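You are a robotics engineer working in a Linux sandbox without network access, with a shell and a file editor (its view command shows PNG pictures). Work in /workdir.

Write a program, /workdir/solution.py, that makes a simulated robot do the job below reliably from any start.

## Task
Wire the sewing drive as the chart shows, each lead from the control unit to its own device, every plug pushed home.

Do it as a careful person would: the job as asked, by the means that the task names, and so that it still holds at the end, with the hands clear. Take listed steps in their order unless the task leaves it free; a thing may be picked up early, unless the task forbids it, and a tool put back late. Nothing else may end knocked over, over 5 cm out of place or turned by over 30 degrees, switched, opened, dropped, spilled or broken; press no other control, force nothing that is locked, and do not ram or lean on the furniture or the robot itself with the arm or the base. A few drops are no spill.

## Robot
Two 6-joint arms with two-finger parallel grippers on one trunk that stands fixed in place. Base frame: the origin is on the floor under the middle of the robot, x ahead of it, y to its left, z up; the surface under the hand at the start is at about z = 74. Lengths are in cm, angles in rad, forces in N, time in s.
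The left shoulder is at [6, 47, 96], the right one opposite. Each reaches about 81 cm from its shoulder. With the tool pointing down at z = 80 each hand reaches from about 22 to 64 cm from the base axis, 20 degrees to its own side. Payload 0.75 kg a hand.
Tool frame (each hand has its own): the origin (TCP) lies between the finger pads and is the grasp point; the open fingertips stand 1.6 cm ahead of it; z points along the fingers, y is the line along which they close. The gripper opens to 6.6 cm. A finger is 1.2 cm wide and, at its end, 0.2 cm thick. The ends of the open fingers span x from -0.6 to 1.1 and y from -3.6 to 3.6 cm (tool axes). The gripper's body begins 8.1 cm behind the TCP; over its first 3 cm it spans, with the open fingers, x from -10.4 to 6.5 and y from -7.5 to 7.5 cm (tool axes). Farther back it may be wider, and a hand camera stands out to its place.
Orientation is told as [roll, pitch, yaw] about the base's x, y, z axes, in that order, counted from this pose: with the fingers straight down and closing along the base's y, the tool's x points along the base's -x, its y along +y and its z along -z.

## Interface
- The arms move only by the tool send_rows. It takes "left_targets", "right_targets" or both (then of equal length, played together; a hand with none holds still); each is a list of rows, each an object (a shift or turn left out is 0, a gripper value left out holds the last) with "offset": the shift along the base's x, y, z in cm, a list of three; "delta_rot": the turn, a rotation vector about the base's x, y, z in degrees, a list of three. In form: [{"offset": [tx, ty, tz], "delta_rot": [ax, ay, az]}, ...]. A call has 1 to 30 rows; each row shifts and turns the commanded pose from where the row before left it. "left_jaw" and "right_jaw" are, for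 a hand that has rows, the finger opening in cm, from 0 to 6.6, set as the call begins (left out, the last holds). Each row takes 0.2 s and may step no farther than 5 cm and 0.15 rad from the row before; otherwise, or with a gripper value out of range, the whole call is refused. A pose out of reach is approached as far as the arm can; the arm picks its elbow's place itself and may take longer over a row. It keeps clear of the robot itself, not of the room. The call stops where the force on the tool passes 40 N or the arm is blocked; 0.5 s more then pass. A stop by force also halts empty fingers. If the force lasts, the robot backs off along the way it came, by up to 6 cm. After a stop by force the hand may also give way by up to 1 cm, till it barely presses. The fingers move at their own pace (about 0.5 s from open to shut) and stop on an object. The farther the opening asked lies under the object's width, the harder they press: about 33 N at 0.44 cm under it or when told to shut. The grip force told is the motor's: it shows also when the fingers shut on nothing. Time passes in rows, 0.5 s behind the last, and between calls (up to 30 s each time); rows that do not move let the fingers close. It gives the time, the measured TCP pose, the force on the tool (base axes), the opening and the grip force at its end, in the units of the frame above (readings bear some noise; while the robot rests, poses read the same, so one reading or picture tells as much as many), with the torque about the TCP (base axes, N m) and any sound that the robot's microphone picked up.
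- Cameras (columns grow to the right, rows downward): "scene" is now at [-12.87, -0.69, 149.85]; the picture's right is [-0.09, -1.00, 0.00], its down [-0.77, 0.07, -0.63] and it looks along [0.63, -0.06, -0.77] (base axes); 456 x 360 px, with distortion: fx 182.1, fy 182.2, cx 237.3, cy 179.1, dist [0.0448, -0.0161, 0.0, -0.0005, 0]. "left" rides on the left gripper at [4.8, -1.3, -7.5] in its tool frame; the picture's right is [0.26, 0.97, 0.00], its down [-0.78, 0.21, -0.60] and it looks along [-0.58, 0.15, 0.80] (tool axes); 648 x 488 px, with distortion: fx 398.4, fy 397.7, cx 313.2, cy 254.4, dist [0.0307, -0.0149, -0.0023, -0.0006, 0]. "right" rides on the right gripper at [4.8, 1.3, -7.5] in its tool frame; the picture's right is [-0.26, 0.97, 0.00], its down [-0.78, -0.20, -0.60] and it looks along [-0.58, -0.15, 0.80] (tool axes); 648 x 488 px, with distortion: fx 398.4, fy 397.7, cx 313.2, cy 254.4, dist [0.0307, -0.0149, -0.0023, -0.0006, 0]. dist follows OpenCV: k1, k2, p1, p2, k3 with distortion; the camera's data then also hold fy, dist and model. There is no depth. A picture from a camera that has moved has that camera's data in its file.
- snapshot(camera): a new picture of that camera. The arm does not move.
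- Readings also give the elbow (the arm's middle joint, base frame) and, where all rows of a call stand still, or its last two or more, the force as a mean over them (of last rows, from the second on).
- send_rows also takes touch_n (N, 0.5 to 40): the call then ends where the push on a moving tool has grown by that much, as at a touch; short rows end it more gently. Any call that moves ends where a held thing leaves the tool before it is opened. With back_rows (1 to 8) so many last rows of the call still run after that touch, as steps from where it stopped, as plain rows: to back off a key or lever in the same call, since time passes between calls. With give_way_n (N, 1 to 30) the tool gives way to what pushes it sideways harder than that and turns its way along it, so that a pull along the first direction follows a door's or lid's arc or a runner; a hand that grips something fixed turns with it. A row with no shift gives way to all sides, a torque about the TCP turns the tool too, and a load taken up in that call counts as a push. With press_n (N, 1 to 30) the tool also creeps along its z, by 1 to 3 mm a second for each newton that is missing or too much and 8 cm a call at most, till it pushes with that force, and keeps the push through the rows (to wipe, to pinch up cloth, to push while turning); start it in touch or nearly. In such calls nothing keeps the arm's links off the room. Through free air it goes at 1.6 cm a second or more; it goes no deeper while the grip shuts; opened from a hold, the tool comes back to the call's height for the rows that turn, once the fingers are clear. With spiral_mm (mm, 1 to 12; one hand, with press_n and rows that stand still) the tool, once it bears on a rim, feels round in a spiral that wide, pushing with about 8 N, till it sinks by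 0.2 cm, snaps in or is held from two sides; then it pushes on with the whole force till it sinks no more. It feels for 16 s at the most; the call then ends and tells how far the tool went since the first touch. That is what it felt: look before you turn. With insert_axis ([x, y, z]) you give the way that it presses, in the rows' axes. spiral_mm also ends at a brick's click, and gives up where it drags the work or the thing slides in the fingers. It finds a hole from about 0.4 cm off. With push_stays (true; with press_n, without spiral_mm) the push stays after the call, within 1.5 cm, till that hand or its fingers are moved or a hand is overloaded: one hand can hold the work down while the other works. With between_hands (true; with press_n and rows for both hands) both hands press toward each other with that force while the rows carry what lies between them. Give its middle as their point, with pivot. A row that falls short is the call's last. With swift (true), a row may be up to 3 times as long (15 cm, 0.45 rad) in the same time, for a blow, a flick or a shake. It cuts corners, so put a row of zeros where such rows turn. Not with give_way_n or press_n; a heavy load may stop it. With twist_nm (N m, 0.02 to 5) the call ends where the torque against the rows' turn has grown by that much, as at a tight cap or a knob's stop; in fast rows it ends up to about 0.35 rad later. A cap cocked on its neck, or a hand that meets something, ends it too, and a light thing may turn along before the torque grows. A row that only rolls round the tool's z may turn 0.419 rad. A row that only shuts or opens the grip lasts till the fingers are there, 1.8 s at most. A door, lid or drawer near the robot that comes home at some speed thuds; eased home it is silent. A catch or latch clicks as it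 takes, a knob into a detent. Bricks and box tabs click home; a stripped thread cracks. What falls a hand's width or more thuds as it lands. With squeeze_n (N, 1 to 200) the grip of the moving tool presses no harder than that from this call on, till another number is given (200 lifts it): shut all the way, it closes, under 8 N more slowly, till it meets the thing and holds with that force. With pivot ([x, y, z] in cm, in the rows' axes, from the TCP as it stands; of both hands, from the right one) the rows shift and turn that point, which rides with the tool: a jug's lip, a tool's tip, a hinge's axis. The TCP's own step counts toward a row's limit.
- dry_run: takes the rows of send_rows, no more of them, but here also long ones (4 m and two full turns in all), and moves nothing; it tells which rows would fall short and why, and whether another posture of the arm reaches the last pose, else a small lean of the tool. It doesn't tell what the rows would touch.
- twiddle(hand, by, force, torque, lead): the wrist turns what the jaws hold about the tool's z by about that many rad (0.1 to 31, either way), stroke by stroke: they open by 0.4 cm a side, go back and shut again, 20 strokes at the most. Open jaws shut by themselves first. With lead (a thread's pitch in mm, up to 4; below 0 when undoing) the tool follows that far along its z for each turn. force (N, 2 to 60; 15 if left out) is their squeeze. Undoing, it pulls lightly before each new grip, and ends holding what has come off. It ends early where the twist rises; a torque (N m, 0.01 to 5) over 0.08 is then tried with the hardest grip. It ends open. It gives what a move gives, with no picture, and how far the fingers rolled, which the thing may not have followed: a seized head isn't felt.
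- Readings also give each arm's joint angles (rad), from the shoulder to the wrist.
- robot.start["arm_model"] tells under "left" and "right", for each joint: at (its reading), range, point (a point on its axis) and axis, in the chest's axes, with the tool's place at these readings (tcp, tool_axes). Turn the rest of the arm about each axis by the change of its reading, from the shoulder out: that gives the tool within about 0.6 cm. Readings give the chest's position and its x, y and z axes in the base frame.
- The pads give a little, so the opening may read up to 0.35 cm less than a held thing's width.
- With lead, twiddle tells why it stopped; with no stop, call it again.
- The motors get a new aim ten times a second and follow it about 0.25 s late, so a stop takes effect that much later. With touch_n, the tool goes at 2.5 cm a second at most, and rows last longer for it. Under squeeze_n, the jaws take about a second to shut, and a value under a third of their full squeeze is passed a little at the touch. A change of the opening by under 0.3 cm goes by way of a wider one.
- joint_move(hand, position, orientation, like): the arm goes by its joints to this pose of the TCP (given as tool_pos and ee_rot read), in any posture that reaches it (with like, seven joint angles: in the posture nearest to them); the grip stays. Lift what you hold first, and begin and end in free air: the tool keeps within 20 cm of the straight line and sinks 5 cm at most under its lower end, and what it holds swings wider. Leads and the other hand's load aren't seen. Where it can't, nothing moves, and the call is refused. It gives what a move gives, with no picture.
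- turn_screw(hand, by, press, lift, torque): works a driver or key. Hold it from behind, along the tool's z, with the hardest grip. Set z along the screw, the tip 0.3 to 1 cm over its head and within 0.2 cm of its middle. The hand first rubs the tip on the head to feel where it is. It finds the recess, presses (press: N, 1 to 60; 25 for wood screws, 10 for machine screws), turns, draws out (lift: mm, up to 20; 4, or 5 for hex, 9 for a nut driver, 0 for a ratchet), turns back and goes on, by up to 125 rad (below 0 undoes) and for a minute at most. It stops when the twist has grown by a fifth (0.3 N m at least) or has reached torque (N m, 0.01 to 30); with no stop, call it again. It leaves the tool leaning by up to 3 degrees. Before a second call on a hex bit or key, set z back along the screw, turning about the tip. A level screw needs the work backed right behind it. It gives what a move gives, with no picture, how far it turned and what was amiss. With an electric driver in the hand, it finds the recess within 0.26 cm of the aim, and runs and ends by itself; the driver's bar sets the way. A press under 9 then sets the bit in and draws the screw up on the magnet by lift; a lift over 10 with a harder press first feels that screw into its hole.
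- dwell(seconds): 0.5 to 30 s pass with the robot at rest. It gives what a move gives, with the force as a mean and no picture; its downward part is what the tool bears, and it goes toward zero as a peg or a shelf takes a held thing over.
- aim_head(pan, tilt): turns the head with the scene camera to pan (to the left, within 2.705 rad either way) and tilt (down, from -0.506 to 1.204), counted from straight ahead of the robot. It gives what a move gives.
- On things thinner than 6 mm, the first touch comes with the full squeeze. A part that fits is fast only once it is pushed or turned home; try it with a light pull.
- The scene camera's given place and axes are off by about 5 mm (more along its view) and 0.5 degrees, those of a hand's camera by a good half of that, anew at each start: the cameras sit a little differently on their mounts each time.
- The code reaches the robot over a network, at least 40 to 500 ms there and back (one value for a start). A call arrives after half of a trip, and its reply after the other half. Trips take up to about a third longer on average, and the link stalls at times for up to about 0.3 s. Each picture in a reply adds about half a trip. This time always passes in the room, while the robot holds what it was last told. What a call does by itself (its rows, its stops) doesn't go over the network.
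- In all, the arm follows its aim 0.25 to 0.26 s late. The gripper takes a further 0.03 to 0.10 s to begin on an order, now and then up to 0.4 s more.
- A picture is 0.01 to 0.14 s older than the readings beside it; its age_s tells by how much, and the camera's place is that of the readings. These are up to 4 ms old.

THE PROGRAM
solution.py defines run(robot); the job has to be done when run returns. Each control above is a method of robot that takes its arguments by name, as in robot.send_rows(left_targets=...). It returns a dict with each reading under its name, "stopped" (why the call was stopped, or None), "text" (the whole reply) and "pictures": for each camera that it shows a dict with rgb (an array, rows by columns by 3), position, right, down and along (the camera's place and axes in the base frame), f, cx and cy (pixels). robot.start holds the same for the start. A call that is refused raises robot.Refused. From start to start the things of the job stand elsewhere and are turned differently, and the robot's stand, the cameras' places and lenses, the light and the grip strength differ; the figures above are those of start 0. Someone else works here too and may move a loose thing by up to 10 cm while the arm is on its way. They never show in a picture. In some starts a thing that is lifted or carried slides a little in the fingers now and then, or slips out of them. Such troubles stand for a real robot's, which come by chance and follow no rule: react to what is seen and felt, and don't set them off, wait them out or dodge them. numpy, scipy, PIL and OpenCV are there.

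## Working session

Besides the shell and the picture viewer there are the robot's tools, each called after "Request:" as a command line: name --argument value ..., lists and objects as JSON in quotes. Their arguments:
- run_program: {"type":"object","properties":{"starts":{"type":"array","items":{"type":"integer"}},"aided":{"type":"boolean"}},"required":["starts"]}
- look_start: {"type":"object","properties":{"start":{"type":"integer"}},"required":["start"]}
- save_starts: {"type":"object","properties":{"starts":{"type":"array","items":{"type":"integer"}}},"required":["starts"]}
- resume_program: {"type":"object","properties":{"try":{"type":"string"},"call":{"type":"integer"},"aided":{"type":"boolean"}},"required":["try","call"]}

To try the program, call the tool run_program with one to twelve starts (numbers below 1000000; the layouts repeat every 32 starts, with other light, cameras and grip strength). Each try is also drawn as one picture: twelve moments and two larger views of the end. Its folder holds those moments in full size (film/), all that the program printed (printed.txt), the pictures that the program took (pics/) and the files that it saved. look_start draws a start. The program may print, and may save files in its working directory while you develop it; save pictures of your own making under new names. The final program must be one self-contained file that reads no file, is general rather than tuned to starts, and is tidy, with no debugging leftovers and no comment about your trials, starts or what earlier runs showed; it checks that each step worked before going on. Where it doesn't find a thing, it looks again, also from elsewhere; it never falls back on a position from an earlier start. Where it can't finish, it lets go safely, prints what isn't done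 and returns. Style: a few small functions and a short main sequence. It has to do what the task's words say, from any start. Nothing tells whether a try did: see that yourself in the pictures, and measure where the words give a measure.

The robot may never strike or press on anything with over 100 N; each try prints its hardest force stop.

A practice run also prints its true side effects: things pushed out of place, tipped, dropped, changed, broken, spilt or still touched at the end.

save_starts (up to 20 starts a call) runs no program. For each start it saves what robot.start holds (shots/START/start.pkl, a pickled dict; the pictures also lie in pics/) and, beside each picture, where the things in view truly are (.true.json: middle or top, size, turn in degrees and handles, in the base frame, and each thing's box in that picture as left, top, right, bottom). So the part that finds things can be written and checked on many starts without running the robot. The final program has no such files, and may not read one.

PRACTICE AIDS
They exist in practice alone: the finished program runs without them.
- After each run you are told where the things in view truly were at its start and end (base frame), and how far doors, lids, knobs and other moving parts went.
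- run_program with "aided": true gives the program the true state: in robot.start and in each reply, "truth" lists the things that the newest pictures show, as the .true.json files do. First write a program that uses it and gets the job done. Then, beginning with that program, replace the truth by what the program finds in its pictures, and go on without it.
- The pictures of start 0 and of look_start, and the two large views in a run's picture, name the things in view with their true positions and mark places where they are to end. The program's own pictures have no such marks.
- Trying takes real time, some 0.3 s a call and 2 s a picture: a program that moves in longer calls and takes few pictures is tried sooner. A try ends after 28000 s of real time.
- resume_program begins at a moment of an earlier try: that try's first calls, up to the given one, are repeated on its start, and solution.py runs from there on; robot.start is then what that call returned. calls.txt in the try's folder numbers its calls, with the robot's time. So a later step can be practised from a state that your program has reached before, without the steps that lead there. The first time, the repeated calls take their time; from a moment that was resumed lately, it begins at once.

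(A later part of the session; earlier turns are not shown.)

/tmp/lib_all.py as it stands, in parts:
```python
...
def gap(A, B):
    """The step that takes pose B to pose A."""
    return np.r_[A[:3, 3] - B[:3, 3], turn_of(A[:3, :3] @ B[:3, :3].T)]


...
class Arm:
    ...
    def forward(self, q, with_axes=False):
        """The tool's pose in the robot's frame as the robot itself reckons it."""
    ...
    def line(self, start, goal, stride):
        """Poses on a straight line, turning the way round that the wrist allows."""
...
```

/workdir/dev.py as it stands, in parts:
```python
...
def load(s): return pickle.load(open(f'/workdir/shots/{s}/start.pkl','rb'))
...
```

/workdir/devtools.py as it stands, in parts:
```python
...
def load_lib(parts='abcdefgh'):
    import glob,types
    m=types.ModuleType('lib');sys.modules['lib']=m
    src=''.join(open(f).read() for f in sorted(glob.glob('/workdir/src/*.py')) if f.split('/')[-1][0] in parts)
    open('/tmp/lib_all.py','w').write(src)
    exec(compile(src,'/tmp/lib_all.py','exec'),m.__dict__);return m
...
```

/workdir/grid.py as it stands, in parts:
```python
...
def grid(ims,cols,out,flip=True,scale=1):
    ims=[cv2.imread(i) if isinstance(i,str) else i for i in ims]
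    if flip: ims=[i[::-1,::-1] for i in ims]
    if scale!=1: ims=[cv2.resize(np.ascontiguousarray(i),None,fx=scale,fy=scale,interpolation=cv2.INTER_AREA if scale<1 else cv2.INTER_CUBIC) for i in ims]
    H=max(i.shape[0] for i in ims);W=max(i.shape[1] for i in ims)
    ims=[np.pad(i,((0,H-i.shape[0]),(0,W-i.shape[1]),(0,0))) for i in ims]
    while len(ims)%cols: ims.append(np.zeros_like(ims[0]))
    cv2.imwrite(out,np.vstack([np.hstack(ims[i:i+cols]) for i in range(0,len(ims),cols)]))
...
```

Request:
resume_program --try "008_start2" --call 63

```text
start 2: the program ran to its end; ended at 375 s after 358 calls; force stops 0; side effects: sd blue lead a is still touched; picture: runs/011_start2/film.png
truly, at the start (base frame, cm): yellow lead middle [45.7, -22.1, 74.3]; yellow plug middle [42.6, -35.7, 74.7], turned 175.0 degrees; yellow plug middle [46.4, -36.0, 74.7], turned 175.0 degrees; red lead middle [45.3, -17.8, 74.5]; red plug middle [41.8, -6.1, 74.7], turned 23.0 degrees; red plug middle [45.3, -4.6, 74.7], turned 23.0 degrees; blue lead middle [40.3, 29.5, 74.3]; blue plug middle [43.5, 16.7, 74.7], turned -158.0 degrees; blue plug middle [47.0, 18.2, 74.7], turned -158.0 degrees; green lead middle [27.8, 29.7, 74.3]; green plug middle [30.4, 43.4, 74.7], turned -18.0 degrees; green plug middle [34.0, 42.2, 74.7], turned -18.0 degrees; white lead middle [35.7, -2.1, 74.3]; white plug middle [31.1, 10.0, 74.7], turned 13.0 degrees; white plug middle [34.8, 10.8, 74.7], turned 13.0 degrees; wiring chart middle [69.9, -1.5, 87.3], turned -90.0 degrees
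truly, at the end (base frame, cm): yellow lead middle [45.7, -22.1, 74.3]; yellow plug middle [42.6, -35.7, 74.7], turned 175.0 degrees; yellow plug middle [46.4, -36.0, 74.7], turned 175.0 degrees; red lead middle [45.3, -17.8, 74.5]; red plug middle [45.3, -4.6, 74.7], turned 23.0 degrees; blue lead middle [34.6, 10.1, 76.0]; blue plug middle [45.5, 4.0, 81.6], turned -91.0 degrees; blue plug middle [48.3, 17.5, 74.7], turned -71.0 degrees; green lead middle [27.8, 29.7, 74.3]; green plug middle [30.4, 43.4, 74.7], turned -18.0 degrees; green plug middle [34.0, 42.2, 74.7], turned -18.0 degrees; white lead middle [35.7, -2.1, 74.3]; white plug middle [31.1, 10.0, 74.7], turned 13.0 degrees; wiring chart middle [69.9, -1.5, 87.3], turned -90.0 degrees
```

```bash
cd /workdir; d=$(ls -dt runs/*/|head -1); cut -c1-900 $d/out.txt; cat > t8.py <<'E'
import pickle,numpy as np,sys
import matplotlib; matplotlib.use('Agg'); import matplotlib.pyplot as plt
D=pickle.load(open(sys.argv[1]+'/D.pkl','rb'))
c=np.array([d[2] for d in D]);q=np.array([d[3] for d in D]);qa=np.array([d[4][[0,1,3,4,5,6]] for d in D])
print(q[0],qa[0])
fig,ax=plt.subplots(6,2,figsize=(20,14))
for j in range(6):
    ax[j,0].plot(c[:,j],'.-');ax[j,0].plot(q[:,j],'.-');ax[j,1].plot(c[:,j]-q[:,j],'.-');ax[j,1].grid()
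plt.tight_layout();plt.savefig('v/a.png',dpi=90)
E
python3 t8.py $d
```

```text
{'position': array([36.39,  1.78, 87.26]), 'right': array([-0.12,  0.99, -0.08]), 'down': array([0.37, 0.12, 0.92]), 'along': array([ 0.92,  0.08, -0.38]), 'f': 398.4, 'cx': 313.2, 'cy': 254.4, 'fy': 397.7, 'dist': array([ 0.03, -0.01, -0.  , -0.  ,  0.  ]), 'model': 'radial', 'age_s': 0.029}
{'stopped': None, 'text': "t: 374.5\nleft_tool_pos: [44.44, 2.46, 83.41]\nleft_ee_rot: [0.068, -0.545, -0.135]\nleft_wrist_force: [-0.3, -0.1, 0.4]\nleft_moment: [0.15, 0.03, 0.05]\nleft_width: 1.88\nleft_grip_force: 33.0\nleft_joint angles: [1.009, 0.784, 0.0, 1.22, -0.588, 0.913, 1.206]\nleft_elbow: [19.58, 25.58, 113.29]\nright_tool_pos: [30.52, -40.97, 98.89]\nright_ee_rot: [0.063, 0.01, -0.051]\nright_wrist_force: [-0.1, 0.9, 0.2]\nright_moment: [0.0, -0.02, -0.02]\nright_width: 6.61\nright_grip_force: 0.1\nright_joint angles: [0.19, -0.325, 0.0, 2.149, 0.066, 1.314, 0.223]\nright_elbow: [2.26, -47.84, 126.1]\nleft joints allow a turn about the tool's z of: [4.189, -1.745]\nchest position: [-0.01, 0.01, 96.0]\nchest axes: [[1.0, 0.0, 0.0], [0.0, 1.0, 0.0], [0.0, 0.0, 1.0]]", 't': 374.5, 'left_tool_pos': [44.44, 2.46, 83.41], 'left_ee_rot': [0.068, -0.545, -0.135], 'left_wrist_force'Traceback (most recent call last):
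  File "/workdir/t8.py", line 2, in <module>
    import matplotlib; matplotlib.use('Agg'); import matplotlib.pyplot as plt
    ^^^^^^^^^^^^^^^^^
ModuleNotFoundError: No module named 'matplotlib'
```

```bash
cd /workdir; cat > plot.py <<'E'
import numpy as np,cv2
def panel(series,w=900,h=200,title=''):
    im=np.full((h,w,3),255,np.uint8);al=np.concatenate([np.asarray(s)[:,1] if np.ndim(s)==2 else s for s in series]);lo,hi=np.nanmin(al),np.nanmax(al);hi=max(hi,lo+1e-9)
    xs=[np.asarray(s)[:,0] if np.ndim(s)==2 else np.arange(len(s)) for s in series];x0=min(x.min() for x in xs);x1=max(x.max() for x in xs)
    stp=10**np.floor(np.log10((hi-lo)/2));stp*=(5 if (hi-lo)/stp>14 else 2 if (hi-lo)/stp>7 else 1)
    Y=lambda v:(h-8-(v-lo)/(hi-lo)*(h-16))
    for g in np.arange(np.ceil(lo/stp),hi/stp)*stp:
        cv2.line(im,(0,int(Y(g))),(w,int(Y(g))),(215,215,215));cv2.putText(im,'%.4g'%g,(0,int(Y(g))),0,.4,(0,0,0))
    for s,x,c in zip(series,xs,[(200,0,0),(0,0,220),(0,150,0),(150,0,150),(0,150,150),(0,0,0)]):
        y=np.asarray(s)[:,1] if np.ndim(s)==2 else np.asarray(s)
        p=np.c_[50+(x-x0)/(x1-x0)*(w-55),Y(y)].astype(np.int32);cv2.polylines(im,[p],False,c,1,cv2.LINE_AA)
        for k in p: cv2.circle(im,tuple(map(int,k)),1,c,-1)
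    cv2.putText(im,title,(60,12),0,.45,(0,0,0));cv2.rectangle(im,(0,0),(w-1,h-1),(0,0,0));return im
def save(rows,out='/workdir/v/a.png'): cv2.imwrite(out,np.vstack([np.hstack(r) for r in rows]))
E
cat > t8.py <<'E'
import pickle,numpy as np,sys
from plot import *
D=pickle.load(open(sys.argv[1]+'/D.pkl','rb'))
c=np.array([d[2] for d in D]);q=np.array([d[3] for d in D]);qa=np.array([d[4][[0,1,3,4,5,6]] for d in D])
print(q[0],qa[0])
save([[panel([c[:,j],q[:,j]],title='j%d'%j),panel([c[:,j]-q[:,j]])] for j in range(6)])
E
python3 t8.py runs/011_start2
```

```text
[-1.04795089  0.55455766  1.03607876  0.58486164  0.8896034  -1.26988307] [ 1.049  0.82   1.232 -0.585  0.89   1.269]
```

View /workdir/v/a.png

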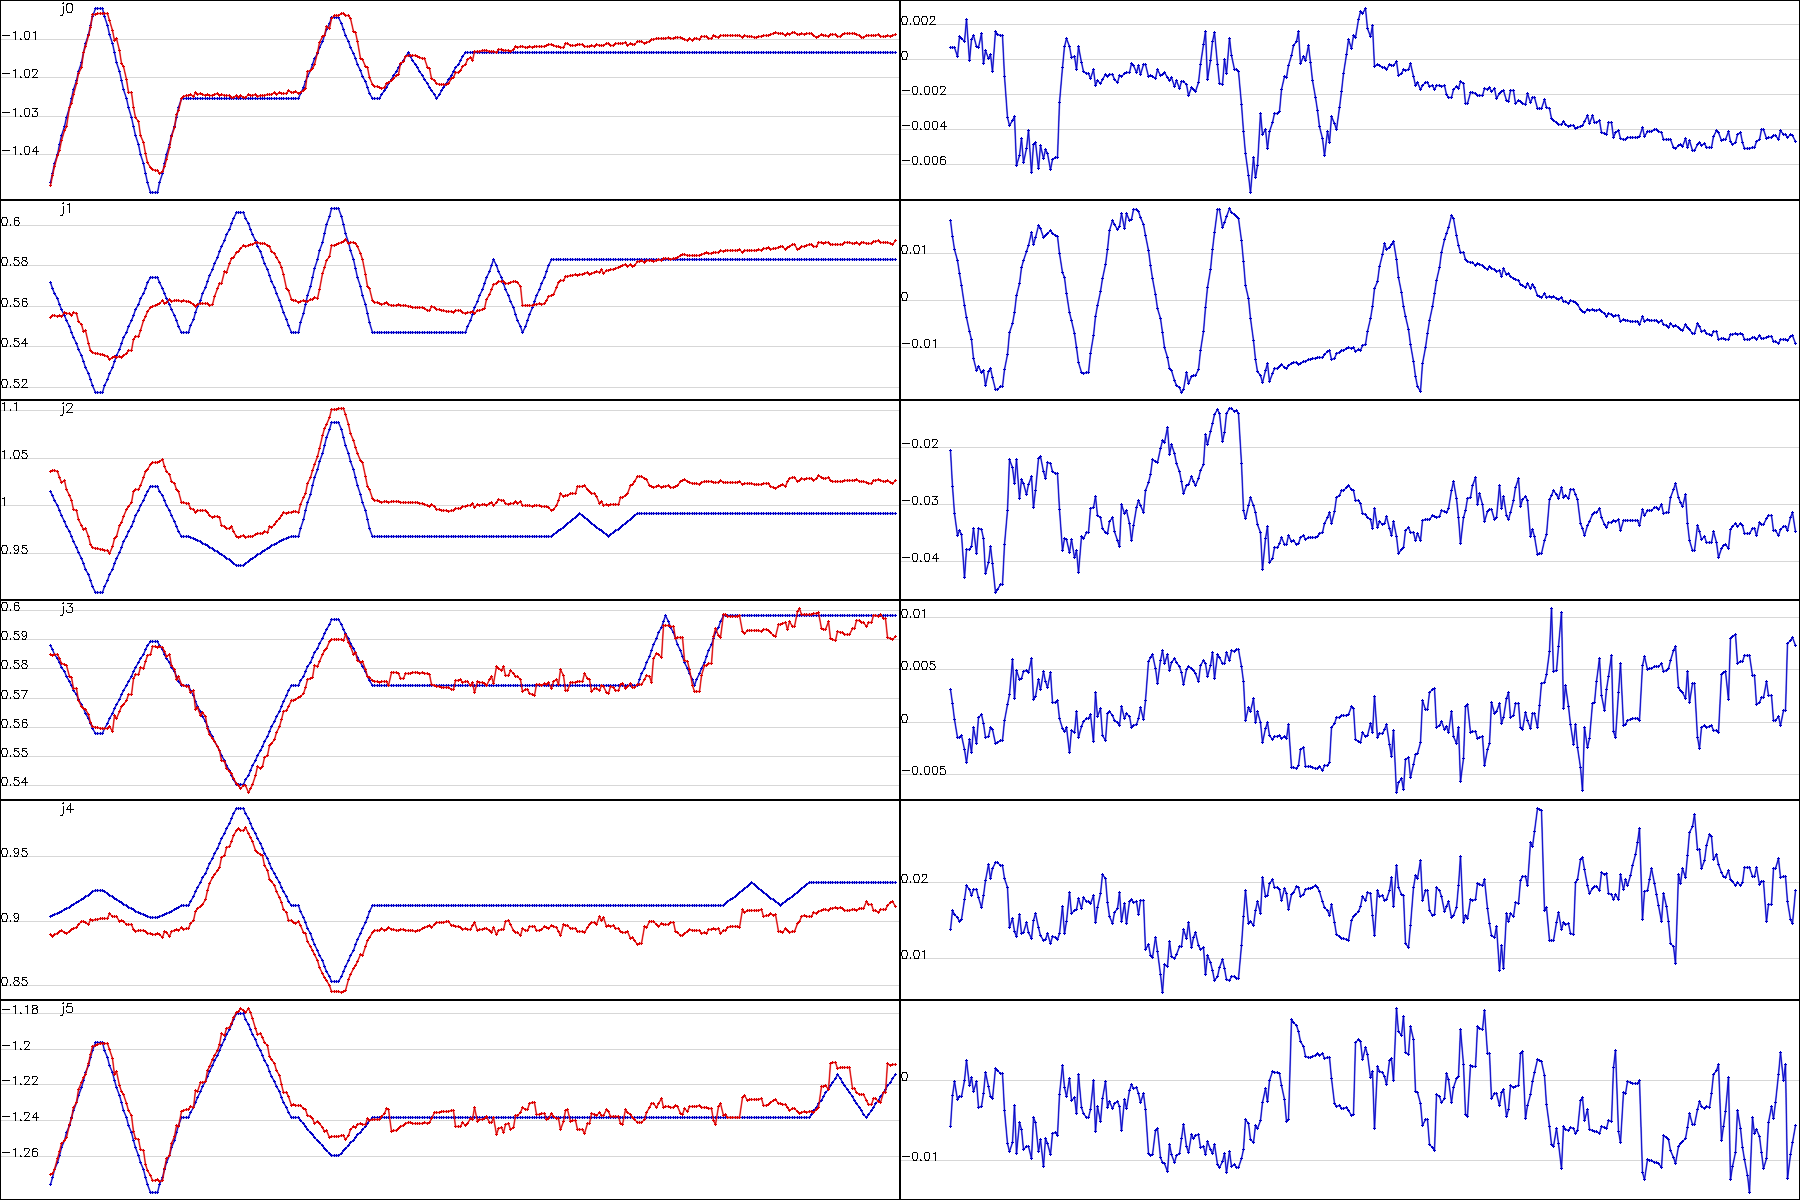

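```bash
cd /workdir; cat > t9.py <<'E'
from devtools import *
L=load_lib(); globals().update({k:v for k,v in L.__dict__.items() if not k.startswith('__')})
from plot import *
D=pickle.load(open('runs/011_start2/D.pkl','rb'))
arms,n,H=pickle.load(open('/workdir/runs/008_start2/state.pkl','rb'));a=arms[0]
c=np.array([d[2] for d in D]);q=np.array([d[3] for d in D]);qa=np.array([d[4][[0,1,3,4,5,6]] for d in D])*[-1,-1,1,-1,1,-1]
qa+=np.median(q-qa,0)
print(np.std(q-qa,0)*1000)
F=np.array([np.r_[d[5],np.array(d[6])*100] for d in D])
tau=[]
for qq,f in zip(q,F):
    T,p,ax=a.forward(qq,True);J=np.c_[np.cross(ax,T[:3,3]-p),ax];tau.append(-J@f/100)
tau=np.array(tau)
g=np.array([gap(a.forward(x),a.forward(y)) for x,y in zip(c,q)])
save([[panel([g[:,j]],title='cart lead %d'%j),panel([tau[:,j]],title='tau%d'%j)] for j in range(6)])
E
python3 t9.py
```

```text
[0.61 0.79 1.22 1.24 1.21 1.26]
```

View /workdir/v/a.png

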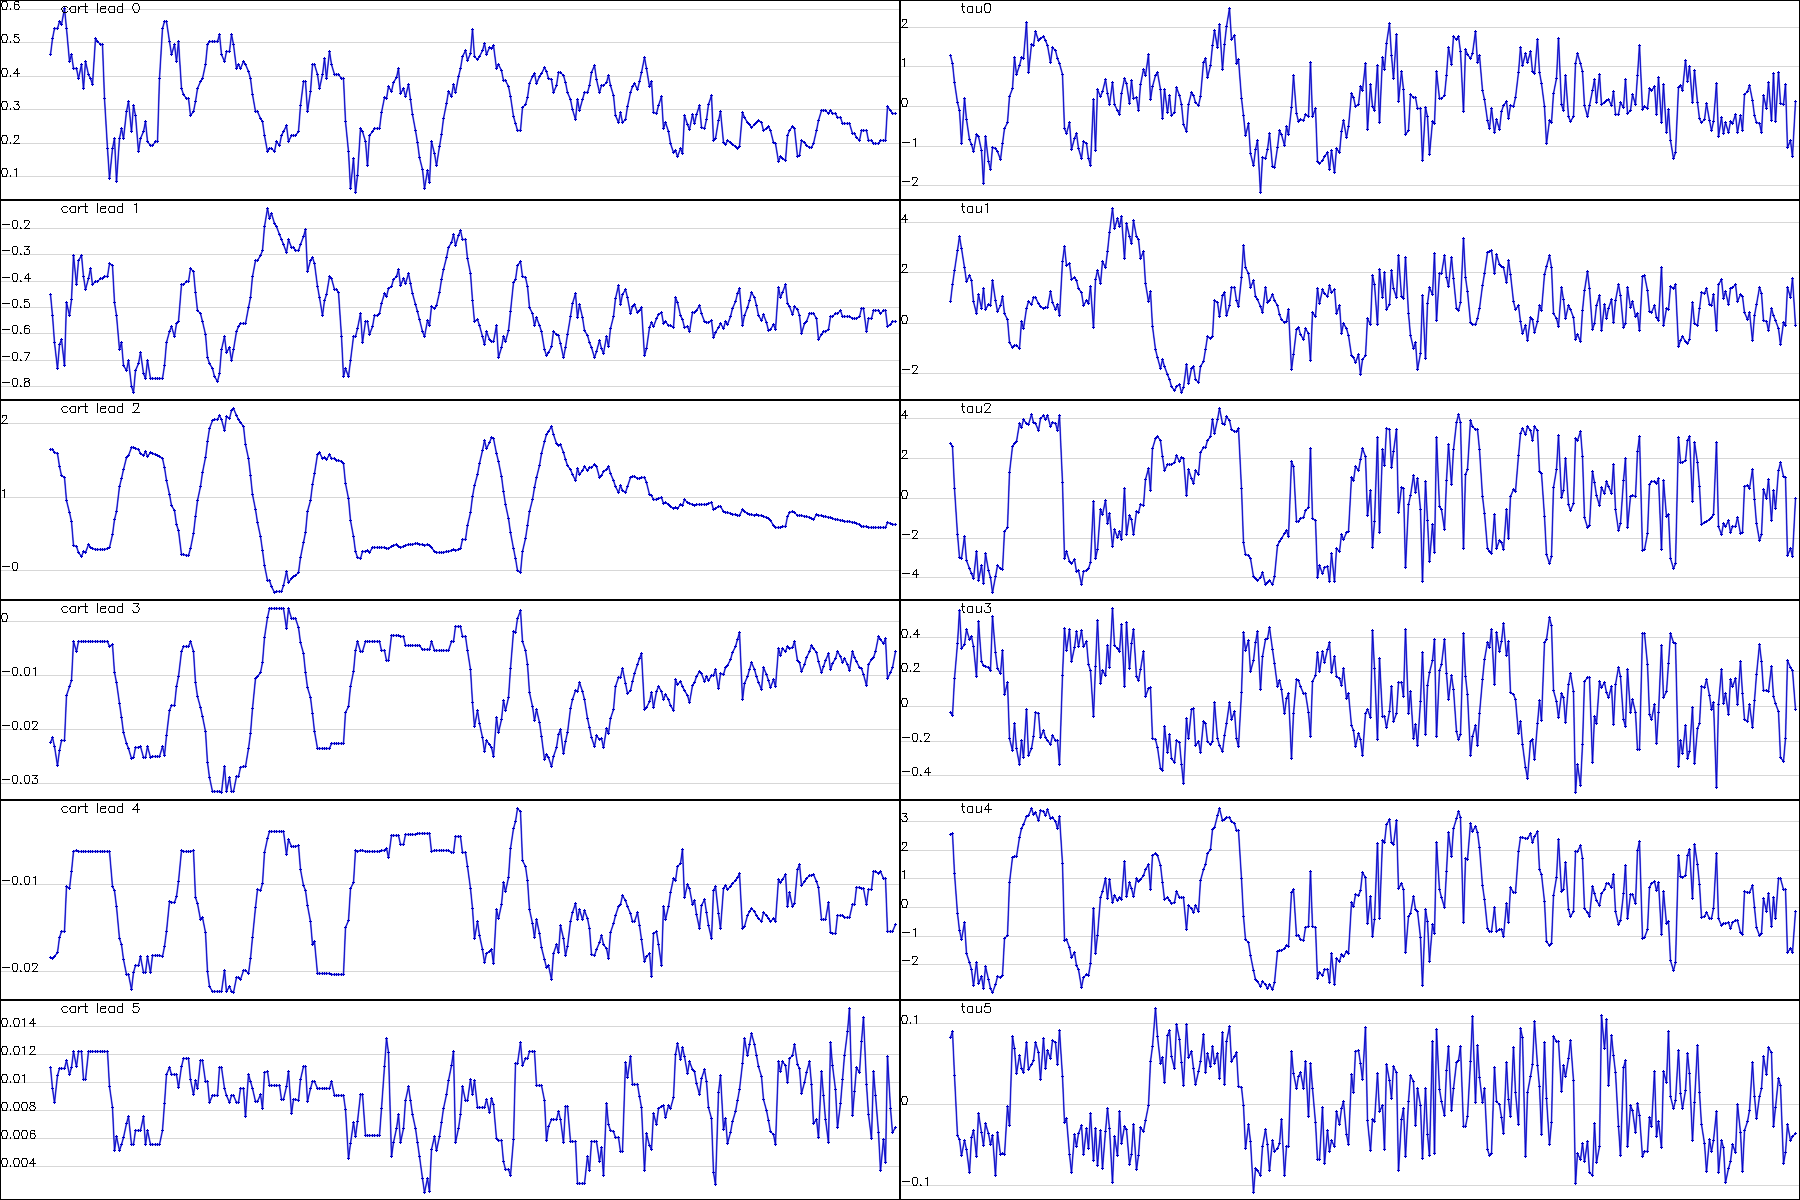

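```bash
cd /workdir; cat >> t9.py <<'E'
np.set_printoptions(precision=1,suppress=True,linewidth=250)
for i in list(range(0,60))+list(range(290,330)):
    print(i,D[i][0],'%.1f'%D[i][1],'dc',(c[i]-c[i-1])*1000,'dq',np.round((qa[i]-qa[i-1])*1000).astype(int),'dP',np.round(gap(a.forward(q[i]),a.forward(q[i-1]))*[100,100,100,1000,1000,1000]).astype(int),'F',F[i])
E
python3 t9.py | cut -c1-190
```

```text
[0.61 0.79 1.22 1.24 1.21 1.26]
0 x+0.15 86.4 dc [-33.9 -11.6  23.6 -10.2 -26.5 -61.2] dq [-40 -36  12  -3 -23 -63] dP [-219 -121 -249  -12   25    5] F [  6.8 -12.3  -5.2  -6.    5.    6. ]
1 x+0.15 87.2 dc [ 2.5 -2.6 -5.1 -1.5  0.8  4.1] dq [4 0 0 0 0 0] dP [10  8  0 -1  0  2] F [  7.7 -13.   -6.5   3.    4.   12. ]
2 x+0.15 88.0 dc [ 2.4 -2.6 -5.1 -1.5  0.9  4.1] dq [1 0 0 0 0 2] dP [12 10  3  2  0  1] F [ 3.5 -6.1 -5.5 -2.  -1.   3. ]
3 x+0.15 88.8 dc [ 2.4 -2.7 -5.2 -1.5  0.9  4.1] dq [4 1 0 0 0 7] dP [15 10  2  3  0 -2] F [ -0.8   1.   -4.9  -8.  -10.   -9. ]
4 x+0.15 89.7 dc [ 2.4 -2.7 -5.2 -1.5  0.9  4.1] dq [ 2  0 -5 -2  0  5] dP [13 -9 18 -3 -2  0] F [ -2.9   4.3  -5.  -19.  -11.  -16. ]
5 x+0.15 90.5 dc [ 2.4 -2.7 -5.3 -1.5  0.9  4.1] dq [ 1  0 -4 -2  0  4] dP [16 -2 12 -2 -1  0] F [ -2.5   6.1  -3.8 -17.  -11.  -17. ]
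6 x+0.15 91.3 dc [ 2.4 -2.7 -5.3 -1.5  1.   4.1] dq [ 4  0 -1  0  0  1] dP [10 10  3  0  0  0] F [ -2.2   2.4  -3.2  -5.  -11.   -8. ]
7 x+0.15 92.1 dc [ 2.4 -2.8 -5.4 -1.5  1.   4.2] dq [  2   0 -11  -3   2   4] dP [ 21 -24  31  -8  -5  -1] F [ -5.8   8.5  -0.7 -20.  -12.  -18. ]
8 x+0.15 92.9 dc [ 2.4 -2.8 -5.4 -1.6  1.   4.2] dq [ 3  0 -3 -2  0  5] dP [25  5 16 -2  0  1] F [ -5.8   9.7  -0.7 -11.   -8.  -16. ]
9 x+0.15 93.7 dc [ 2.4 -2.8 -5.5 -1.6  1.1  4.2] dq [ 2  0 -5 -2  0  5] dP [13 -6 12 -1 -2 -1] F [ -6.8  11.2  -0.1 -18.  -14.  -15. ]
10 x+0.15 94.5 dc [ 2.4 -2.8 -5.5 -1.6  1.1  4.2] dq [  1   0 -11  -2   3   6] dP [ 19 -17  33  -7  -2  -1] F [ -8.7  14.    1.9 -20.  -20.  -15. ]
11 x+0.15 95.3 dc [ 2.4 -2.9 -5.6 -1.6  1.1  4.2] dq [ 4  0 -2 -1  0  3] dP [15 11  1  2  0  1] F [ -6.1   9.5   1.8  -5.  -14.  -10. ]
12 x+0.15 96.1 dc [ 2.4 -2.9 -5.6 -1.6  1.1  4.2] dq [ 2 -3 -8 -2  4  5] dP [18 -9  8 -2  0 -1] F [ -9.3  13.6   1.4 -24.  -18.  -15. ]
13 x+0.15 96.9 dc [ 2.4 -2.9 -5.7 -1.6  1.2  4.2] dq [ 1 -2 -6 -4  2  4] dP [11 -2  6  0  0  0] F [ -7.5  12.2   2.  -14.  -13.  -12. ]
14 x+0.15 97.7 dc [ 2.4 -2.9 -5.7 -1.6  1.2  4.2] dq [ 4 -3 -5  0  0  5] dP [22  8 -7  0  0  2] F [ -7.6  14.5   1.1 -16.  -13.  -15. ]
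15 x+0.15 98.5 dc [ 2.4 -3.  -5.8 -1.6  1.2  4.2] dq [2 0 0 0 0 0] dP [7 5 1 0 0 0] F [-6.2  9.3  1.7  6.  -6.   1. ]
16 x+0.15 99.3 dc [ 2.4 -3.  -5.9 -1.6  1.3  4.2] dq [ 3 -7 -9 -3  0  7] dP [ 19  -4 -11   0   0  -2] F [ -7.6  13.    1.8 -19.  -16.  -15. ]
17 x+0.15 100.1 dc [ 2.3 -3.  -5.9 -1.6  1.3  4.2] dq [ 2 -2 -5  0  1  3] dP [16 -4  4  0  0  0] F [ -8.6  14.7   2.3 -20.  -19.  -17. ]
18 x+0.15 101.0 dc [ 2.3 -3.  -6.  -1.7  1.3  4.2] dq [ 3 -2 -7 -3  0  6] dP [17  6  2  0  0  0] F [-10.   14.8   0.8 -22.  -17.  -17. ]
19 x+0.15 101.8 dc [ 2.3 -3.1 -6.  -1.7  1.4  4.2] dq [ 0 -2  0  0  0  0] dP [ 1 -1  1  0  0  0] F [ -8.9  13.6   1.9 -14.  -15.  -18. ]
20 rest 102.6 dc [0. 0. 0. 0. 0. 0.] dq [0 0 0 0 0 0] dP [1 0 0 0 0 0] F [ -8.   12.7   2.2 -21.  -19.  -16. ]
21 rest 103.4 dc [0. 0. 0. 0. 0. 0.] dq [0 0 0 0 2 0] dP [ 1 -1  0  0  0  0] F [ -7.6  12.8   1.8 -19.  -17.  -18. ]
22 rest 104.2 dc [0. 0. 0. 0. 0. 0.] dq [ 0  0 -2  0  0  0] dP [0 0 0 0 0 0] F [ -7.8  11.9   1.2 -14.  -13.  -15. ]
23 x-0.15 105.0 dc [-2.3  3.1  6.   1.7 -1.4 -4.2] dq [0 0 0 0 0 0] dP [ 1 -1  0  0  0  0] F [ -3.6   6.    0.7 -12.  -12.  -14. ]
24 x-0.15 105.9 dc [-2.3  3.   6.   1.7 -1.3 -4.2] dq [0 0 0 0 0 1] dP [ 0  0 -1  0  0  0] F [ -3.8   5.8   0.9 -22.  -12.  -13. ]
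25 x-0.15 106.7 dc [-2.3  3.   5.9  1.6 -1.3 -4.2] dq [-1  0  0  0  0 -3] dP [-6 -5 -1  1  0  3] F [  2.1  -2.8   0.2 -17.   -6.  -13. ]
26 x-0.15 107.5 dc [-2.4  3.   5.9  1.6 -1.3 -4.2] dq [-4  0  6  0  0 -7] dP [-24   1 -18   0   4   1] F [ 5.4 -7.7 -0.7 -8.   2.   5. ]
27 x-0.15 108.4 dc [-2.4  3.   5.8  1.6 -1.2 -4.2] dq [ 0  0  7  3  0 -5] dP [-18  14 -21   5   0   3] F [ 4.9 -9.4 -0.7 14.  14.  16. ]
28 x-0.15 109.2 dc [-2.4  2.9  5.7  1.6 -1.2 -4.2] dq [-2  0  3  0  0  0] dP [ -2   5 -10   2   2  -1] F [ 6.  -9.6 -0.8 22.  16.  17. ]
29 x-0.15 110.0 dc [-2.4  2.9  5.7  1.6 -1.2 -4.2] dq [-1  0 12  3 -3 -7] dP [-28  13 -35   4   4   1] F [  8.  -12.7  -1.6  21.   15.   19. ]
30 x-0.15 110.8 dc [-2.4  2.9  5.6  1.6 -1.1 -4.2] dq [-4  0  4  0  0 -4] dP [-18  -3 -10   3   1   0] F [  8.7 -14.   -3.9  14.   16.   13. ]
31 x-0.15 111.6 dc [-2.4  2.9  5.6  1.6 -1.1 -4.2] dq [-2  0  5  2 -2 -3] dP [-12   9 -12   3   2  -1] F [  9.6 -15.1  -3.7  22.   19.   17. ]
32 x-0.15 112.4 dc [-2.4  2.8  5.5  1.6 -1.1 -4.2] dq [-3  2  7  2 -2 -5] dP [-23   2 -17   2   2  -1] F [  8.7 -16.6  -5.4  18.   14.   19. ]
33 x-0.15 113.2 dc [-2.4  2.8  5.5  1.6 -1.1 -4.2] dq [-4  2  4  2  0 -2] dP [-18  -4  -2   1   0  -1] F [ 10.8 -15.5  -6.2   2.   12.    6. ]
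34 x-0.15 114.0 dc [-2.4  2.8  5.4  1.6 -1.  -4.2] dq [ 0  0  7  1 -2 -5] dP [ -6  10 -12   2   2   2] F [ 10.9 -17.8  -6.3  20.   13.   17. ]
35 x-0.15 114.8 dc [-2.4  2.8  5.4  1.5 -1.  -4.2] dq [-3  5  8  2 -1 -7] dP [-23   2   1   0  -2   0] F [ 10.1 -16.8  -6.5  17.   12.   16. ]
36 x-0.15 115.6 dc [-2.4  2.7  5.3  1.5 -1.  -4.1] dq [-2  0  0  2  0 -2] dP [-12  -8   1  -2  -1  -1] F [  9.4 -17.   -6.5  11.   15.   15. ]
37 x-0.15 116.4 dc [-2.4  2.7  5.3  1.5 -0.9 -4.1] dq [-1  2  0  0  0 -2] dP [-4 -3  2  0  0  0] F [  8.3 -14.8  -5.7  -4.   10.    5. ]
38 x-0.15 117.2 dc [-2.4  2.7  5.2  1.5 -0.9 -4.1] dq [-4  2  7  2  0 -5] dP [-19  -4   5   0  -1   0] F [  9.8 -16.9  -6.    8.   13.    8. ]
39 x-0.15 118.0 dc [-2.4  2.7  5.2  1.5 -0.9 -4.1] dq [-2  5  7  3  0 -5] dP [-17   8   2   2   2  -1] F [  9.8 -17.4  -5.8  17.   18.   19. ]
40 x-0.15 118.8 dc [-2.4  2.6  5.1  1.5 -0.9 -4.1] dq [-3  2  7  2 -2 -6] dP [-18   2  -5   0   0   2] F [  9.5 -16.8  -5.7  19.   16.   16. ]
41 x-0.15 119.7 dc [-2.5  2.6  5.1  1.5 -0.8 -4.1] dq [-2  1  2  0  0 -1] dP [-9 -7  7 -2 -2 -1] F [ 10.1 -17.1  -6.    6.   16.   11. ]
42 x-0.15 120.5 dc [-2.5  2.6  5.1  1.5 -0.8 -4.1] dq [-2  4  7  2 -2 -6] dP [-14   7  -6   2   2   1] F [ 10.2 -16.3  -6.8  20.   15.   18. ]
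43 rest 121.3 dc [0. 0. 0. 0. 0. 0.] dq [0 0 0 0 0 0] dP [ 0  0  2  0 -2  0] F [  9.5 -16.5  -6.   19.   16.   20. ]
44 rest 122.1 dc [0. 0. 0. 0. 0. 0.] dq [0 2 0 0 0 0] dP [-1  0  1  0  0  0] F [  9.  -15.6  -5.3  16.   13.   18. ]
45 rest 122.9 dc [0. 0. 0. 0. 0. 0.] dq [0 0 2 0 0 0] dP [0 0 2 0 0 0] F [  8.6 -14.5  -5.3  18.   13.   16. ]
46 x+0.15 123.7 dc [ 2.5 -2.6 -5.1 -1.5  0.8  4.1] dq [ 0  0  0  1  0 -1] dP [-4  0  1  0  0  0] F [ 10.2 -16.2  -5.2  13.   13.   18. ]
47 x+0.15 124.5 dc [ 2.5 -2.6 -5.1 -1.5  0.8  4.1] dq [0 0 0 0 0 0] dP [ 0  0  2 -2  0 -1] F [ 4.7 -8.3 -6.6  7.   5.   8. ]
48 x+0.15 125.3 dc [ 2.4 -2.6 -5.1 -1.5  0.9  4.1] dq [ 0  1 -4  0  0  7] dP [13 -5 13  2 -1 -2] F [-2.8  5.1 -3.8  1.  -5.  -2. ]
49 x+0.15 126.1 dc [ 2.4 -2.7 -5.2 -1.5  0.9  4.1] dq [ 2  0 -5 -1  0  3] dP [15 -9 18 -4 -2 -2] F [ -3.    5.9  -2.6 -14.  -13.  -10. ]
50 x+0.15 127.0 dc [ 2.4 -2.7 -5.2 -1.5  0.9  4.1] dq [ 4  0 -7 -2  0  5] dP [21 -4 19 -5 -3 -1] F [ -4.7   7.4  -2.3 -19.  -15.  -18. ]
51 x+0.15 127.8 dc [ 2.4 -2.7 -5.3 -1.5  0.9  4.1] dq [ 3  0 -4 -2  0  6] dP [19 -2 15 -1  0  0] F [ -4.8   9.4  -0.8 -18.  -14.  -20. ]
52 x+0.15 128.6 dc [ 2.4 -2.7 -5.3 -1.5  1.   4.1] dq [ 2  0 -3 -2  2  3] dP [12  4  6  0  0  0] F [ -4.6   8.2  -1.2 -17.  -12.  -14. ]
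53 x+0.15 129.4 dc [ 2.4 -2.8 -5.4 -1.5  1.   4.2] dq [ 3  0 -5 -1  0  5] dP [20 -5 19 -4 -1  0] F [ -6.8  10.6  -0.3 -21.  -16.  -18. ]
54 x+0.15 130.2 dc [ 2.4 -2.8 -5.4 -1.6  1.   4.2] dq [ 2  0 -4 -2  0  2] dP [ 9 -1  8 -2 -2  1] F [ -6.6  11.3   0.4 -19.  -14.  -15. ]
55 x+0.15 131.0 dc [ 2.4 -2.8 -5.5 -1.6  1.1  4.2] dq [  3   0 -12  -4   3   9] dP [ 29 -14  33  -5  -3  -2] F [ -8.7  14.5   1.4 -24.  -12.  -17. ]
56 rest 131.8 dc [0. 0. 0. 0. 0. 0.] dq [0 0 0 0 0 0] dP [ 2  0  0 -1  0 -1] F [ -8.2  12.8   1.9 -19.  -15.  -18. ]
57 rest 132.6 dc [0. 0. 0. 0. 0. 0.] dq [0 0 0 0 0 0] dP [ 1 -1  1  0  0  0] F [ -7.7  12.2   1.4 -20.  -13.  -15. ]
58 rest 133.4 dc [0. 0. 0. 0. 0. 0.] dq [ 0 -1 -2  0  0  0] dP [0 0 0 0 0 0] F [ -7.   12.4   1.6 -17.  -13.  -16. ]
59 z+0.20 134.2 dc [ 0.   3.2 -1.  -1.8  3.5  2.9] dq [ 0  0 -5 -1  6  2] dP [ 5 -5 11 -1  0  1] F [ -5.   10.3  -0.2 -17.  -14.  -11. ]
290 j4+1 321.8 dc [0.  0.  0.  0.  1.5 0. ] dq [ 0  0 -2 -7 11 12] dP [-11  17  -8  14   7  -1] F [ -4.5   6.   -2.  -22.  -15.  -21. ]
291 j4+1 322.7 dc [0.  0.  0.  0.  1.5 0. ] dq [0 0 0 0 0 0] dP [ 1 -1  2 -2  0 -1] F [ -4.5   5.7  -2.1 -20.  -17.  -19. ]
292 j4+1 323.5 dc [ 0.   0.   0.  -0.   1.5 -0. ] dq [0 0 0 0 0 0] dP [ 1  0  2  0 -1  2] F [ -3.    3.9  -1.4  -7.  -13.  -11. ]
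293 j4+1 324.3 dc [0.  0.  0.  0.  1.5 0. ] dq [0 0 0 0 0 0] dP [0 0 1 0 0 0] F [ 2.2 -3.8 -1.7  8.  -2.   3. ]
294 j4+1 325.1 dc [ 0.   0.   0.  -0.   1.5  0. ] dq [0 0 0 0 0 0] dP [0 0 0 0 0 0] F [ 2.7 -4.1 -1.8  2.  -1.  -2. ]
295 j4-1 325.9 dc [ 0.   0.   0.   0.  -1.5  0. ] dq [0 0 0 0 0 0] dP [ 0 -1  1  0  0  0] F [ 2.8 -4.7 -2.4  2.  -1.   6. ]
296 j4-1 326.7 dc [ 0.   0.   0.  -0.  -1.5  0. ] dq [0 0 0 0 0 0] dP [0 0 0 0 0 0] F [ 2.9 -2.8 -1.2  6.  -1.  -1. ]
297 j4-1 327.5 dc [ 0.   0.   0.   0.  -1.5  0. ] dq [0 0 0 0 0 0] dP [0 1 1 0 0 0] F [ 2.1 -4.3 -1.2  4.   0.   0. ]
298 j4-1 328.3 dc [ 0.   0.   0.   0.  -1.5 -0. ] dq [0 0 0 0 0 0] dP [ 1 -1  1  0  0  0] F [ -3.3   5.4  -2.9 -21.  -16.  -19. ]
299 j4-1 329.2 dc [ 0.   0.   0.  -0.  -1.5  0. ] dq [ 0  2  0  0 -2 -4] dP [ 3 -5  2 -5 -1  1] F [ 1.8 -3.9 -0.4 17.  16.  15. ]
300 j4-1 330.0 dc [ 0.   0.   0.   0.  -1.5  0. ] dq [ 0  0  0  0 -2  0] dP [0 0 1 0 0 0] F [-0.7  2.4 -0.4  3.   6.   5. ]
301 j4-1 330.8 dc [ 0.   0.   0.   0.  -1.5  0. ] dq [0 0 0 0 0 0] dP [0 0 2 0 0 0] F [-1.4  1.5 -0.4  4.   7.  13. ]
302 j4-1 331.8 dc [ 0.   0.   0.   0.  -1.5  0. ] dq [ 0  0 -2  0  0  0] dP [ 2 -3  3  0  0  0] F [-5.2  8.2 -0.3  3.   5.   3. ]
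303 j4-1 332.6 dc [ 0.   0.   0.   0.  -1.5  0. ] dq [ 0 -2 -3  0  0  0] dP [ 4 -5  8 -3 -1 -1] F [ -6.3  10.9   0.1 -12.   -6.   -8. ]
304 j4-1 333.4 dc [ 0.   0.   0.   0.  -1.5 -0. ] dq [0 0 0 0 0 0] dP [ 1 -1  2  0  0  0] F [ -5.5   9.6  -0.5 -14.   -7.   -8. ]
305 j4-1 334.3 dc [ 0.   0.   0.  -0.  -1.5  0. ] dq [ 0  0  0  1 -9  0] dP [  6 -19   1  -8  -5  -7] F [ 6.7 -9.5 -0.5 17.  16.  18. ]
306 j4-1 335.1 dc [ 0.   0.   0.   0.  -1.5  0. ] dq [0 2 0 0 0 0] dP [-1  1  0  0  0  0] F [ 3.5 -5.6 -0.1  9.   6.   7. ]
307 j4+1 335.9 dc [ 0.   0.   0.  -0.   1.5  0. ] dq [0 0 1 0 0 0] dP [ 0  1 -1  0  0  0] F [ 4.  -6.  -0.3 22.   6.  13. ]
308 j4+1 336.9 dc [0.  0.  0.  0.  1.5 0. ] dq [ 0  0  0  0 -1  0] dP [ 0  0 -1  2  0  1] F [ 2.7 -6.5  0.1 21.   5.  15. ]
309 j4+1 337.7 dc [0.  0.  0.  0.  1.5 0. ] dq [ 0  0  6  0  0 -3] dP [ -8  10 -14   0   4   2] F [ 6.3 -9.4 -0.7 16.  14.  17. ]
310 j4+1 338.5 dc [ 0.   0.   0.   0.   1.5 -0. ] dq [ 0  0  1  0 -2  0] dP [-2  4 -5  2 -1 -1] F [  6.6 -10.7  -1.2  19.   16.   16. ]
311 j4+1 339.3 dc [ 0.   0.   0.  -0.   1.5  0. ] dq [0 0 0 0 3 0] dP [-2  6 -2  1  2  1] F [  0.7  -0.7  -1.9 -13.  -13.  -13. ]
312 j4+1 340.1 dc [0.  0.  0.  0.  1.5 0. ] dq [0 0 0 0 0 0] dP [0 0 0 0 0 0] F [  6.7 -10.1  -2.8  -4.  -10.   -2. ]
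313 j4+1 340.9 dc [ 0.   0.   0.  -0.   1.5  0. ] dq [0 0 0 6 2 0] dP [ 8  4  4  5 -4  2] F [  4.8  -5.6  -1.8 -28.    6.   -9. ]
314 j4+1 341.8 dc [0.  0.  0.  0.  1.5 0. ] dq [ 0  0  0  1  2 -2] dP [-1  5  0  2  0  1] F [  3.   -2.3  -2.2 -27.   -5.  -15. ]
315 j4+1 342.6 dc [0.  0.  0.  0.  1.5 0. ] dq [ 0  0  0 -1  5  0] dP [-5 10 -1  3  3  3] F [ -1.3   3.   -1.9 -23.  -17.  -17. ]
316 j4+1 343.4 dc [ 0.   0.   0.  -0.   1.5 -0. ] dq [0 0 0 0 0 0] dP [ 0 -1  1  0  0  0] F [ -1.2   2.7  -1.8 -20.  -14.  -18. ]
317 j4+1 344.2 dc [0.  0.  0.  0.  1.5 0. ] dq [ 0  0  0 -2  2  0] dP [0 2 0 0 0 0] F [ -1.3   1.9  -2.3 -20.  -17.  -22. ]
318 j4+1 345.0 dc [ 0.   0.   0.  -0.   1.5  0. ] dq [0 0 0 0 0 0] dP [0 0 1 0 0 0] F [ -1.5   3.1  -1.  -21.  -16.  -18. ]
319 j5+1 345.9 dc [0. 0. 0. 0. 0. 2.] dq [0 0 0 0 0 0] dP [0 0 1 0 0 0] F [ -0.8   2.9  -0.9 -15.  -12.  -16. ]
320 j5+1 346.7 dc [0. 0. 0. 0. 0. 2.] dq [0 0 0 0 2 0] dP [-1  0  1  2  0  1] F [  0.    1.4  -2.1 -19.  -15.  -17. ]
321 j5+1 347.6 dc [0. 0. 0. 0. 0. 2.] dq [ 0  0  2  0 -2  2] dP [-4  2 -6  2  1 -2] F [ 6.9 -9.9 -1.8 26.  -3.  15. ]
322 j5+1 348.4 dc [0. 0. 0. 0. 0. 2.] dq [0 0 0 0 3 3] dP [-3  8  1  3  1  0] F [ -0.5   3.1  -2.4 -18.  -17.  -21. ]
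323 j5+1 349.2 dc [ 0.  0.  0.  0. -0.  2.] dq [ 0  1  0 -4  0  9] dP [-3 -2  0  3  4 -6] F [ -2.1   3.5  -2.4 -11.  -16.  -12. ]
324 j5+1 350.0 dc [0. 0. 0. 0. 0. 2.] dq [ 0  0 -2  0  0  0] dP [ 0 -1  1  0  0  0] F [ -1.1   3.4  -1.2 -11.  -12.  -13. ]
325 j5+1 350.8 dc [0. 0. 0. 0. 0. 2.] dq [0 0 0 0 0 2] dP [0 0 1 0 0 0] F [ -1.4   3.1  -1.6  -6.  -11.  -15. ]
326 j5+1 351.6 dc [0. 0. 0. 0. 0. 2.] dq [0 0 0 0 0 0] dP [ 1 -1  1  0 -2  0] F [ -1.    3.2  -0.8  -6.  -12.  -13. ]
327 j5+1 352.4 dc [0. 0. 0. 0. 0. 2.] dq [ 0  0  0 -1  0  8] dP [-1 -5  0  4  4 -9] F [ -2.1   3.7  -1.6  -3.  -10.  -10. ]
328 j5+1 353.2 dc [ 0.  0.  0.  0. -0.  2.] dq [0 0 0 0 0 0] dP [1 0 1 0 0 0] F [ -1.2   2.8  -2.   -7.  -11.  -10. ]
329 j5+1 354.1 dc [0. 0. 0. 0. 0. 2.] dq [0 0 0 0 0 0] dP [ 0 -1  1  0  0  0] F [ -1.3   2.3  -2.2  -5.  -10.  -10. ]
```

```bash
cd /workdir; cat > t9.py <<'E'
from devtools import *
L=load_lib(); globals().update({k:v for k,v in L.__dict__.items() if not k.startswith('__')})
from plot import *
D=pickle.load(open('runs/011_start2/D.pkl','rb'))
arms,n,H=pickle.load(open('/workdir/runs/008_start2/state.pkl','rb'));a=arms[0]
c=np.array([d[2] for d in D]);q=np.array([d[3] for d in D])
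F=np.array([np.r_[d[5],np.array(d[6])*100] for d in D])
tau=[]
for qq,f in zip(q,F):
    T,p,ax=a.forward(qq,True);J=np.c_[np.cross(ax,T[:3,3]-p),ax];tau.append(-np.r_[J[:3,:3]@f[:3],J[3:,3:]@f[3:]]/100)
tau=np.array(tau)
N=140
save([[panel([(c-q)[:N,j]],title='lead %d'%j,w=600),panel([tau[:N,j]],title='tau%d'%j,w=600),panel([np.c_[(c-q)[:N,j],tau[:N,j]]],w=600)] for j in range(6)])
for j in range(6): print(j,np.polyfit(tau[:N,j],(c-q)[:N,j],1)**[-1,1], np.corrcoef(tau[:N,j],(c-q)[:N,j])[0,1])
E
python3 t9.py
```

```text
0 [-3108.3    -0. ] -0.1610287126042061
1 [304.53  -0.  ] 0.44848105083003825
2 [479.45  -0.03] 0.8339723128141667
3 [42.31  0.  ] 0.8514441047180712
4 [82.59  0.01] 0.8067517979850378
5 [-22.64  -0.  ] -0.6787733875363364
```

View /workdir/v/a.png

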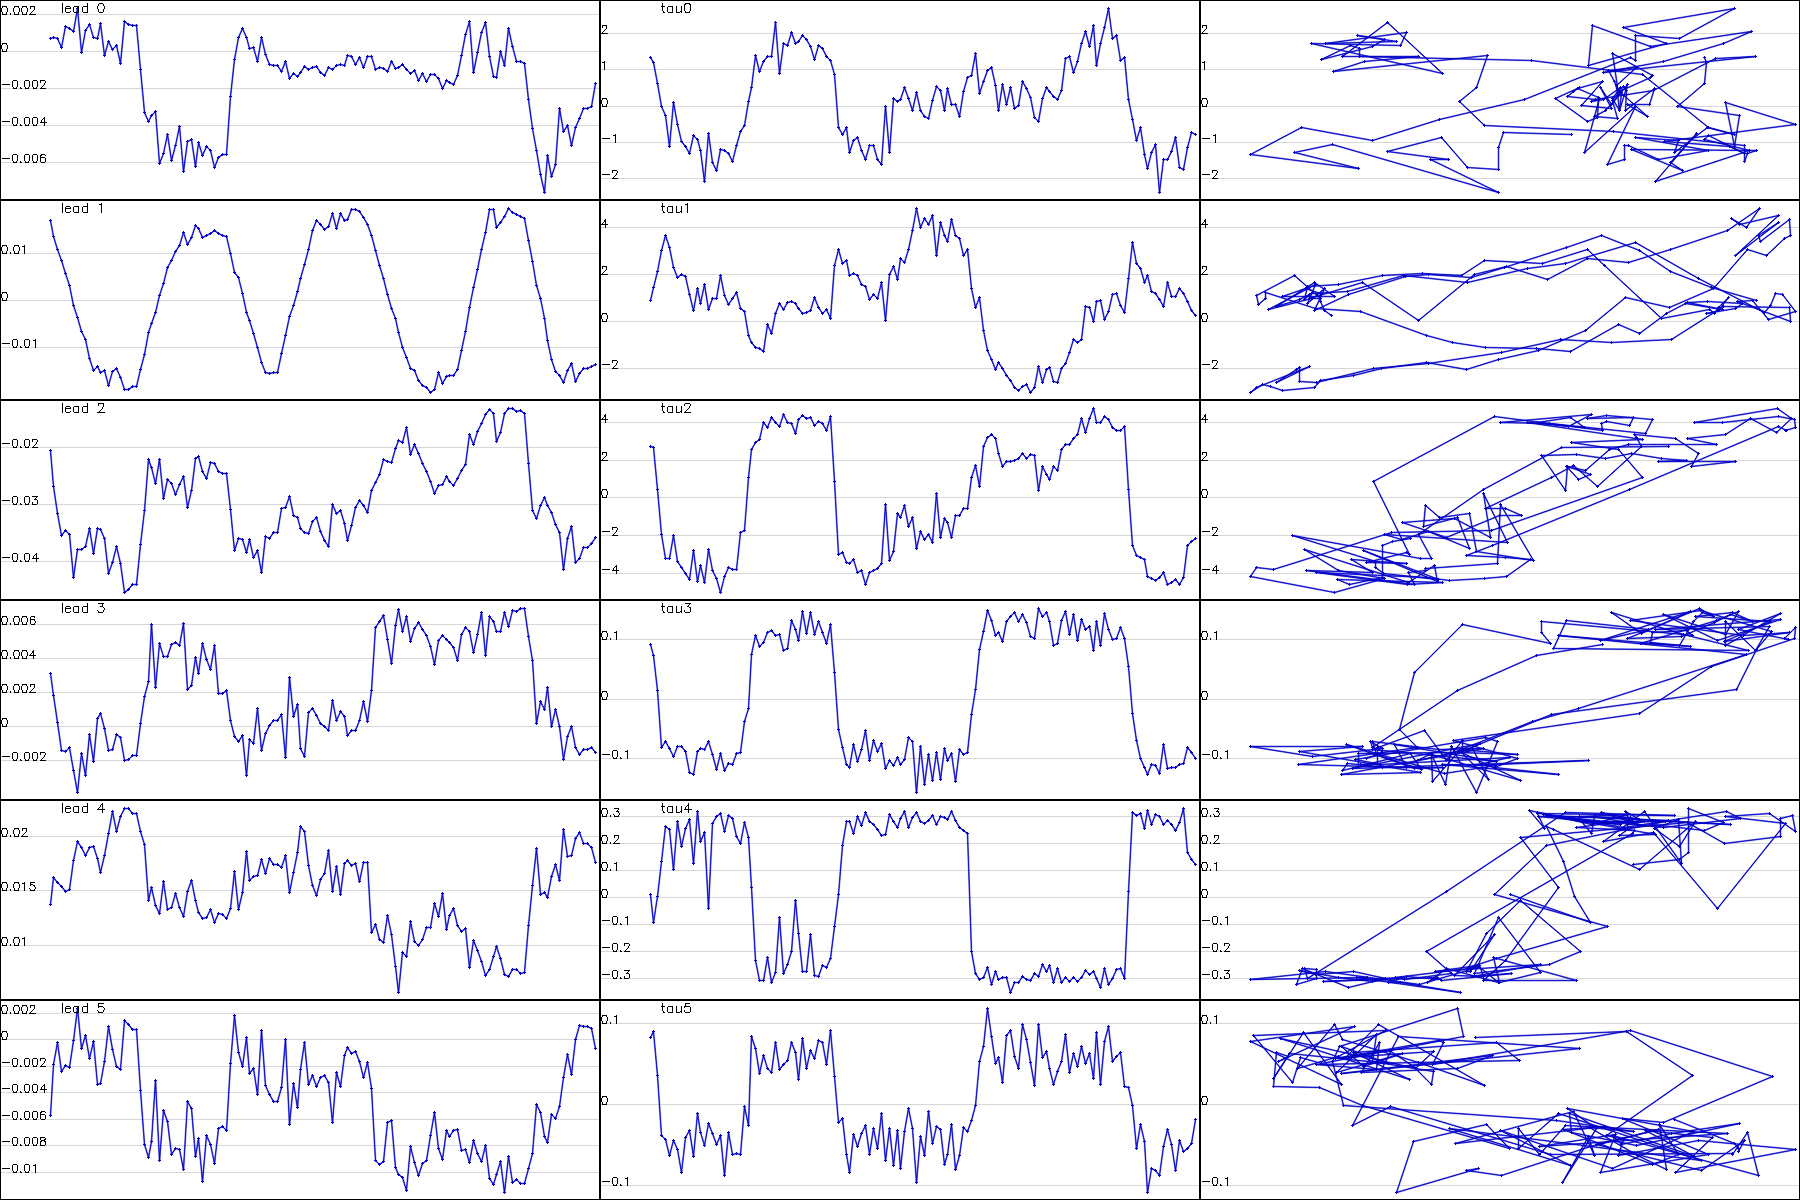

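```bash
cd /workdir; sed -i 's/J=np.c_\[np.cross(ax,T\[:3,3\]-p),ax\];tau.append(.*/J=np.c_[np.cross(ax,p[3]-p),ax];tau.append(-J@f\/100)/' t9.py; python3 t9.py
```

```text
0 [641.66  -0.  ] 0.20978655732250054
1 [173.5   -0.01] 0.9809329047668527
2 [173.24  -0.03] 0.8023179781768668
3 [42.31  0.  ] 0.8514441047180713
4 [82.59  0.01] 0.8067517979850379
5 [-22.64  -0.  ] -0.6787733875363363
```

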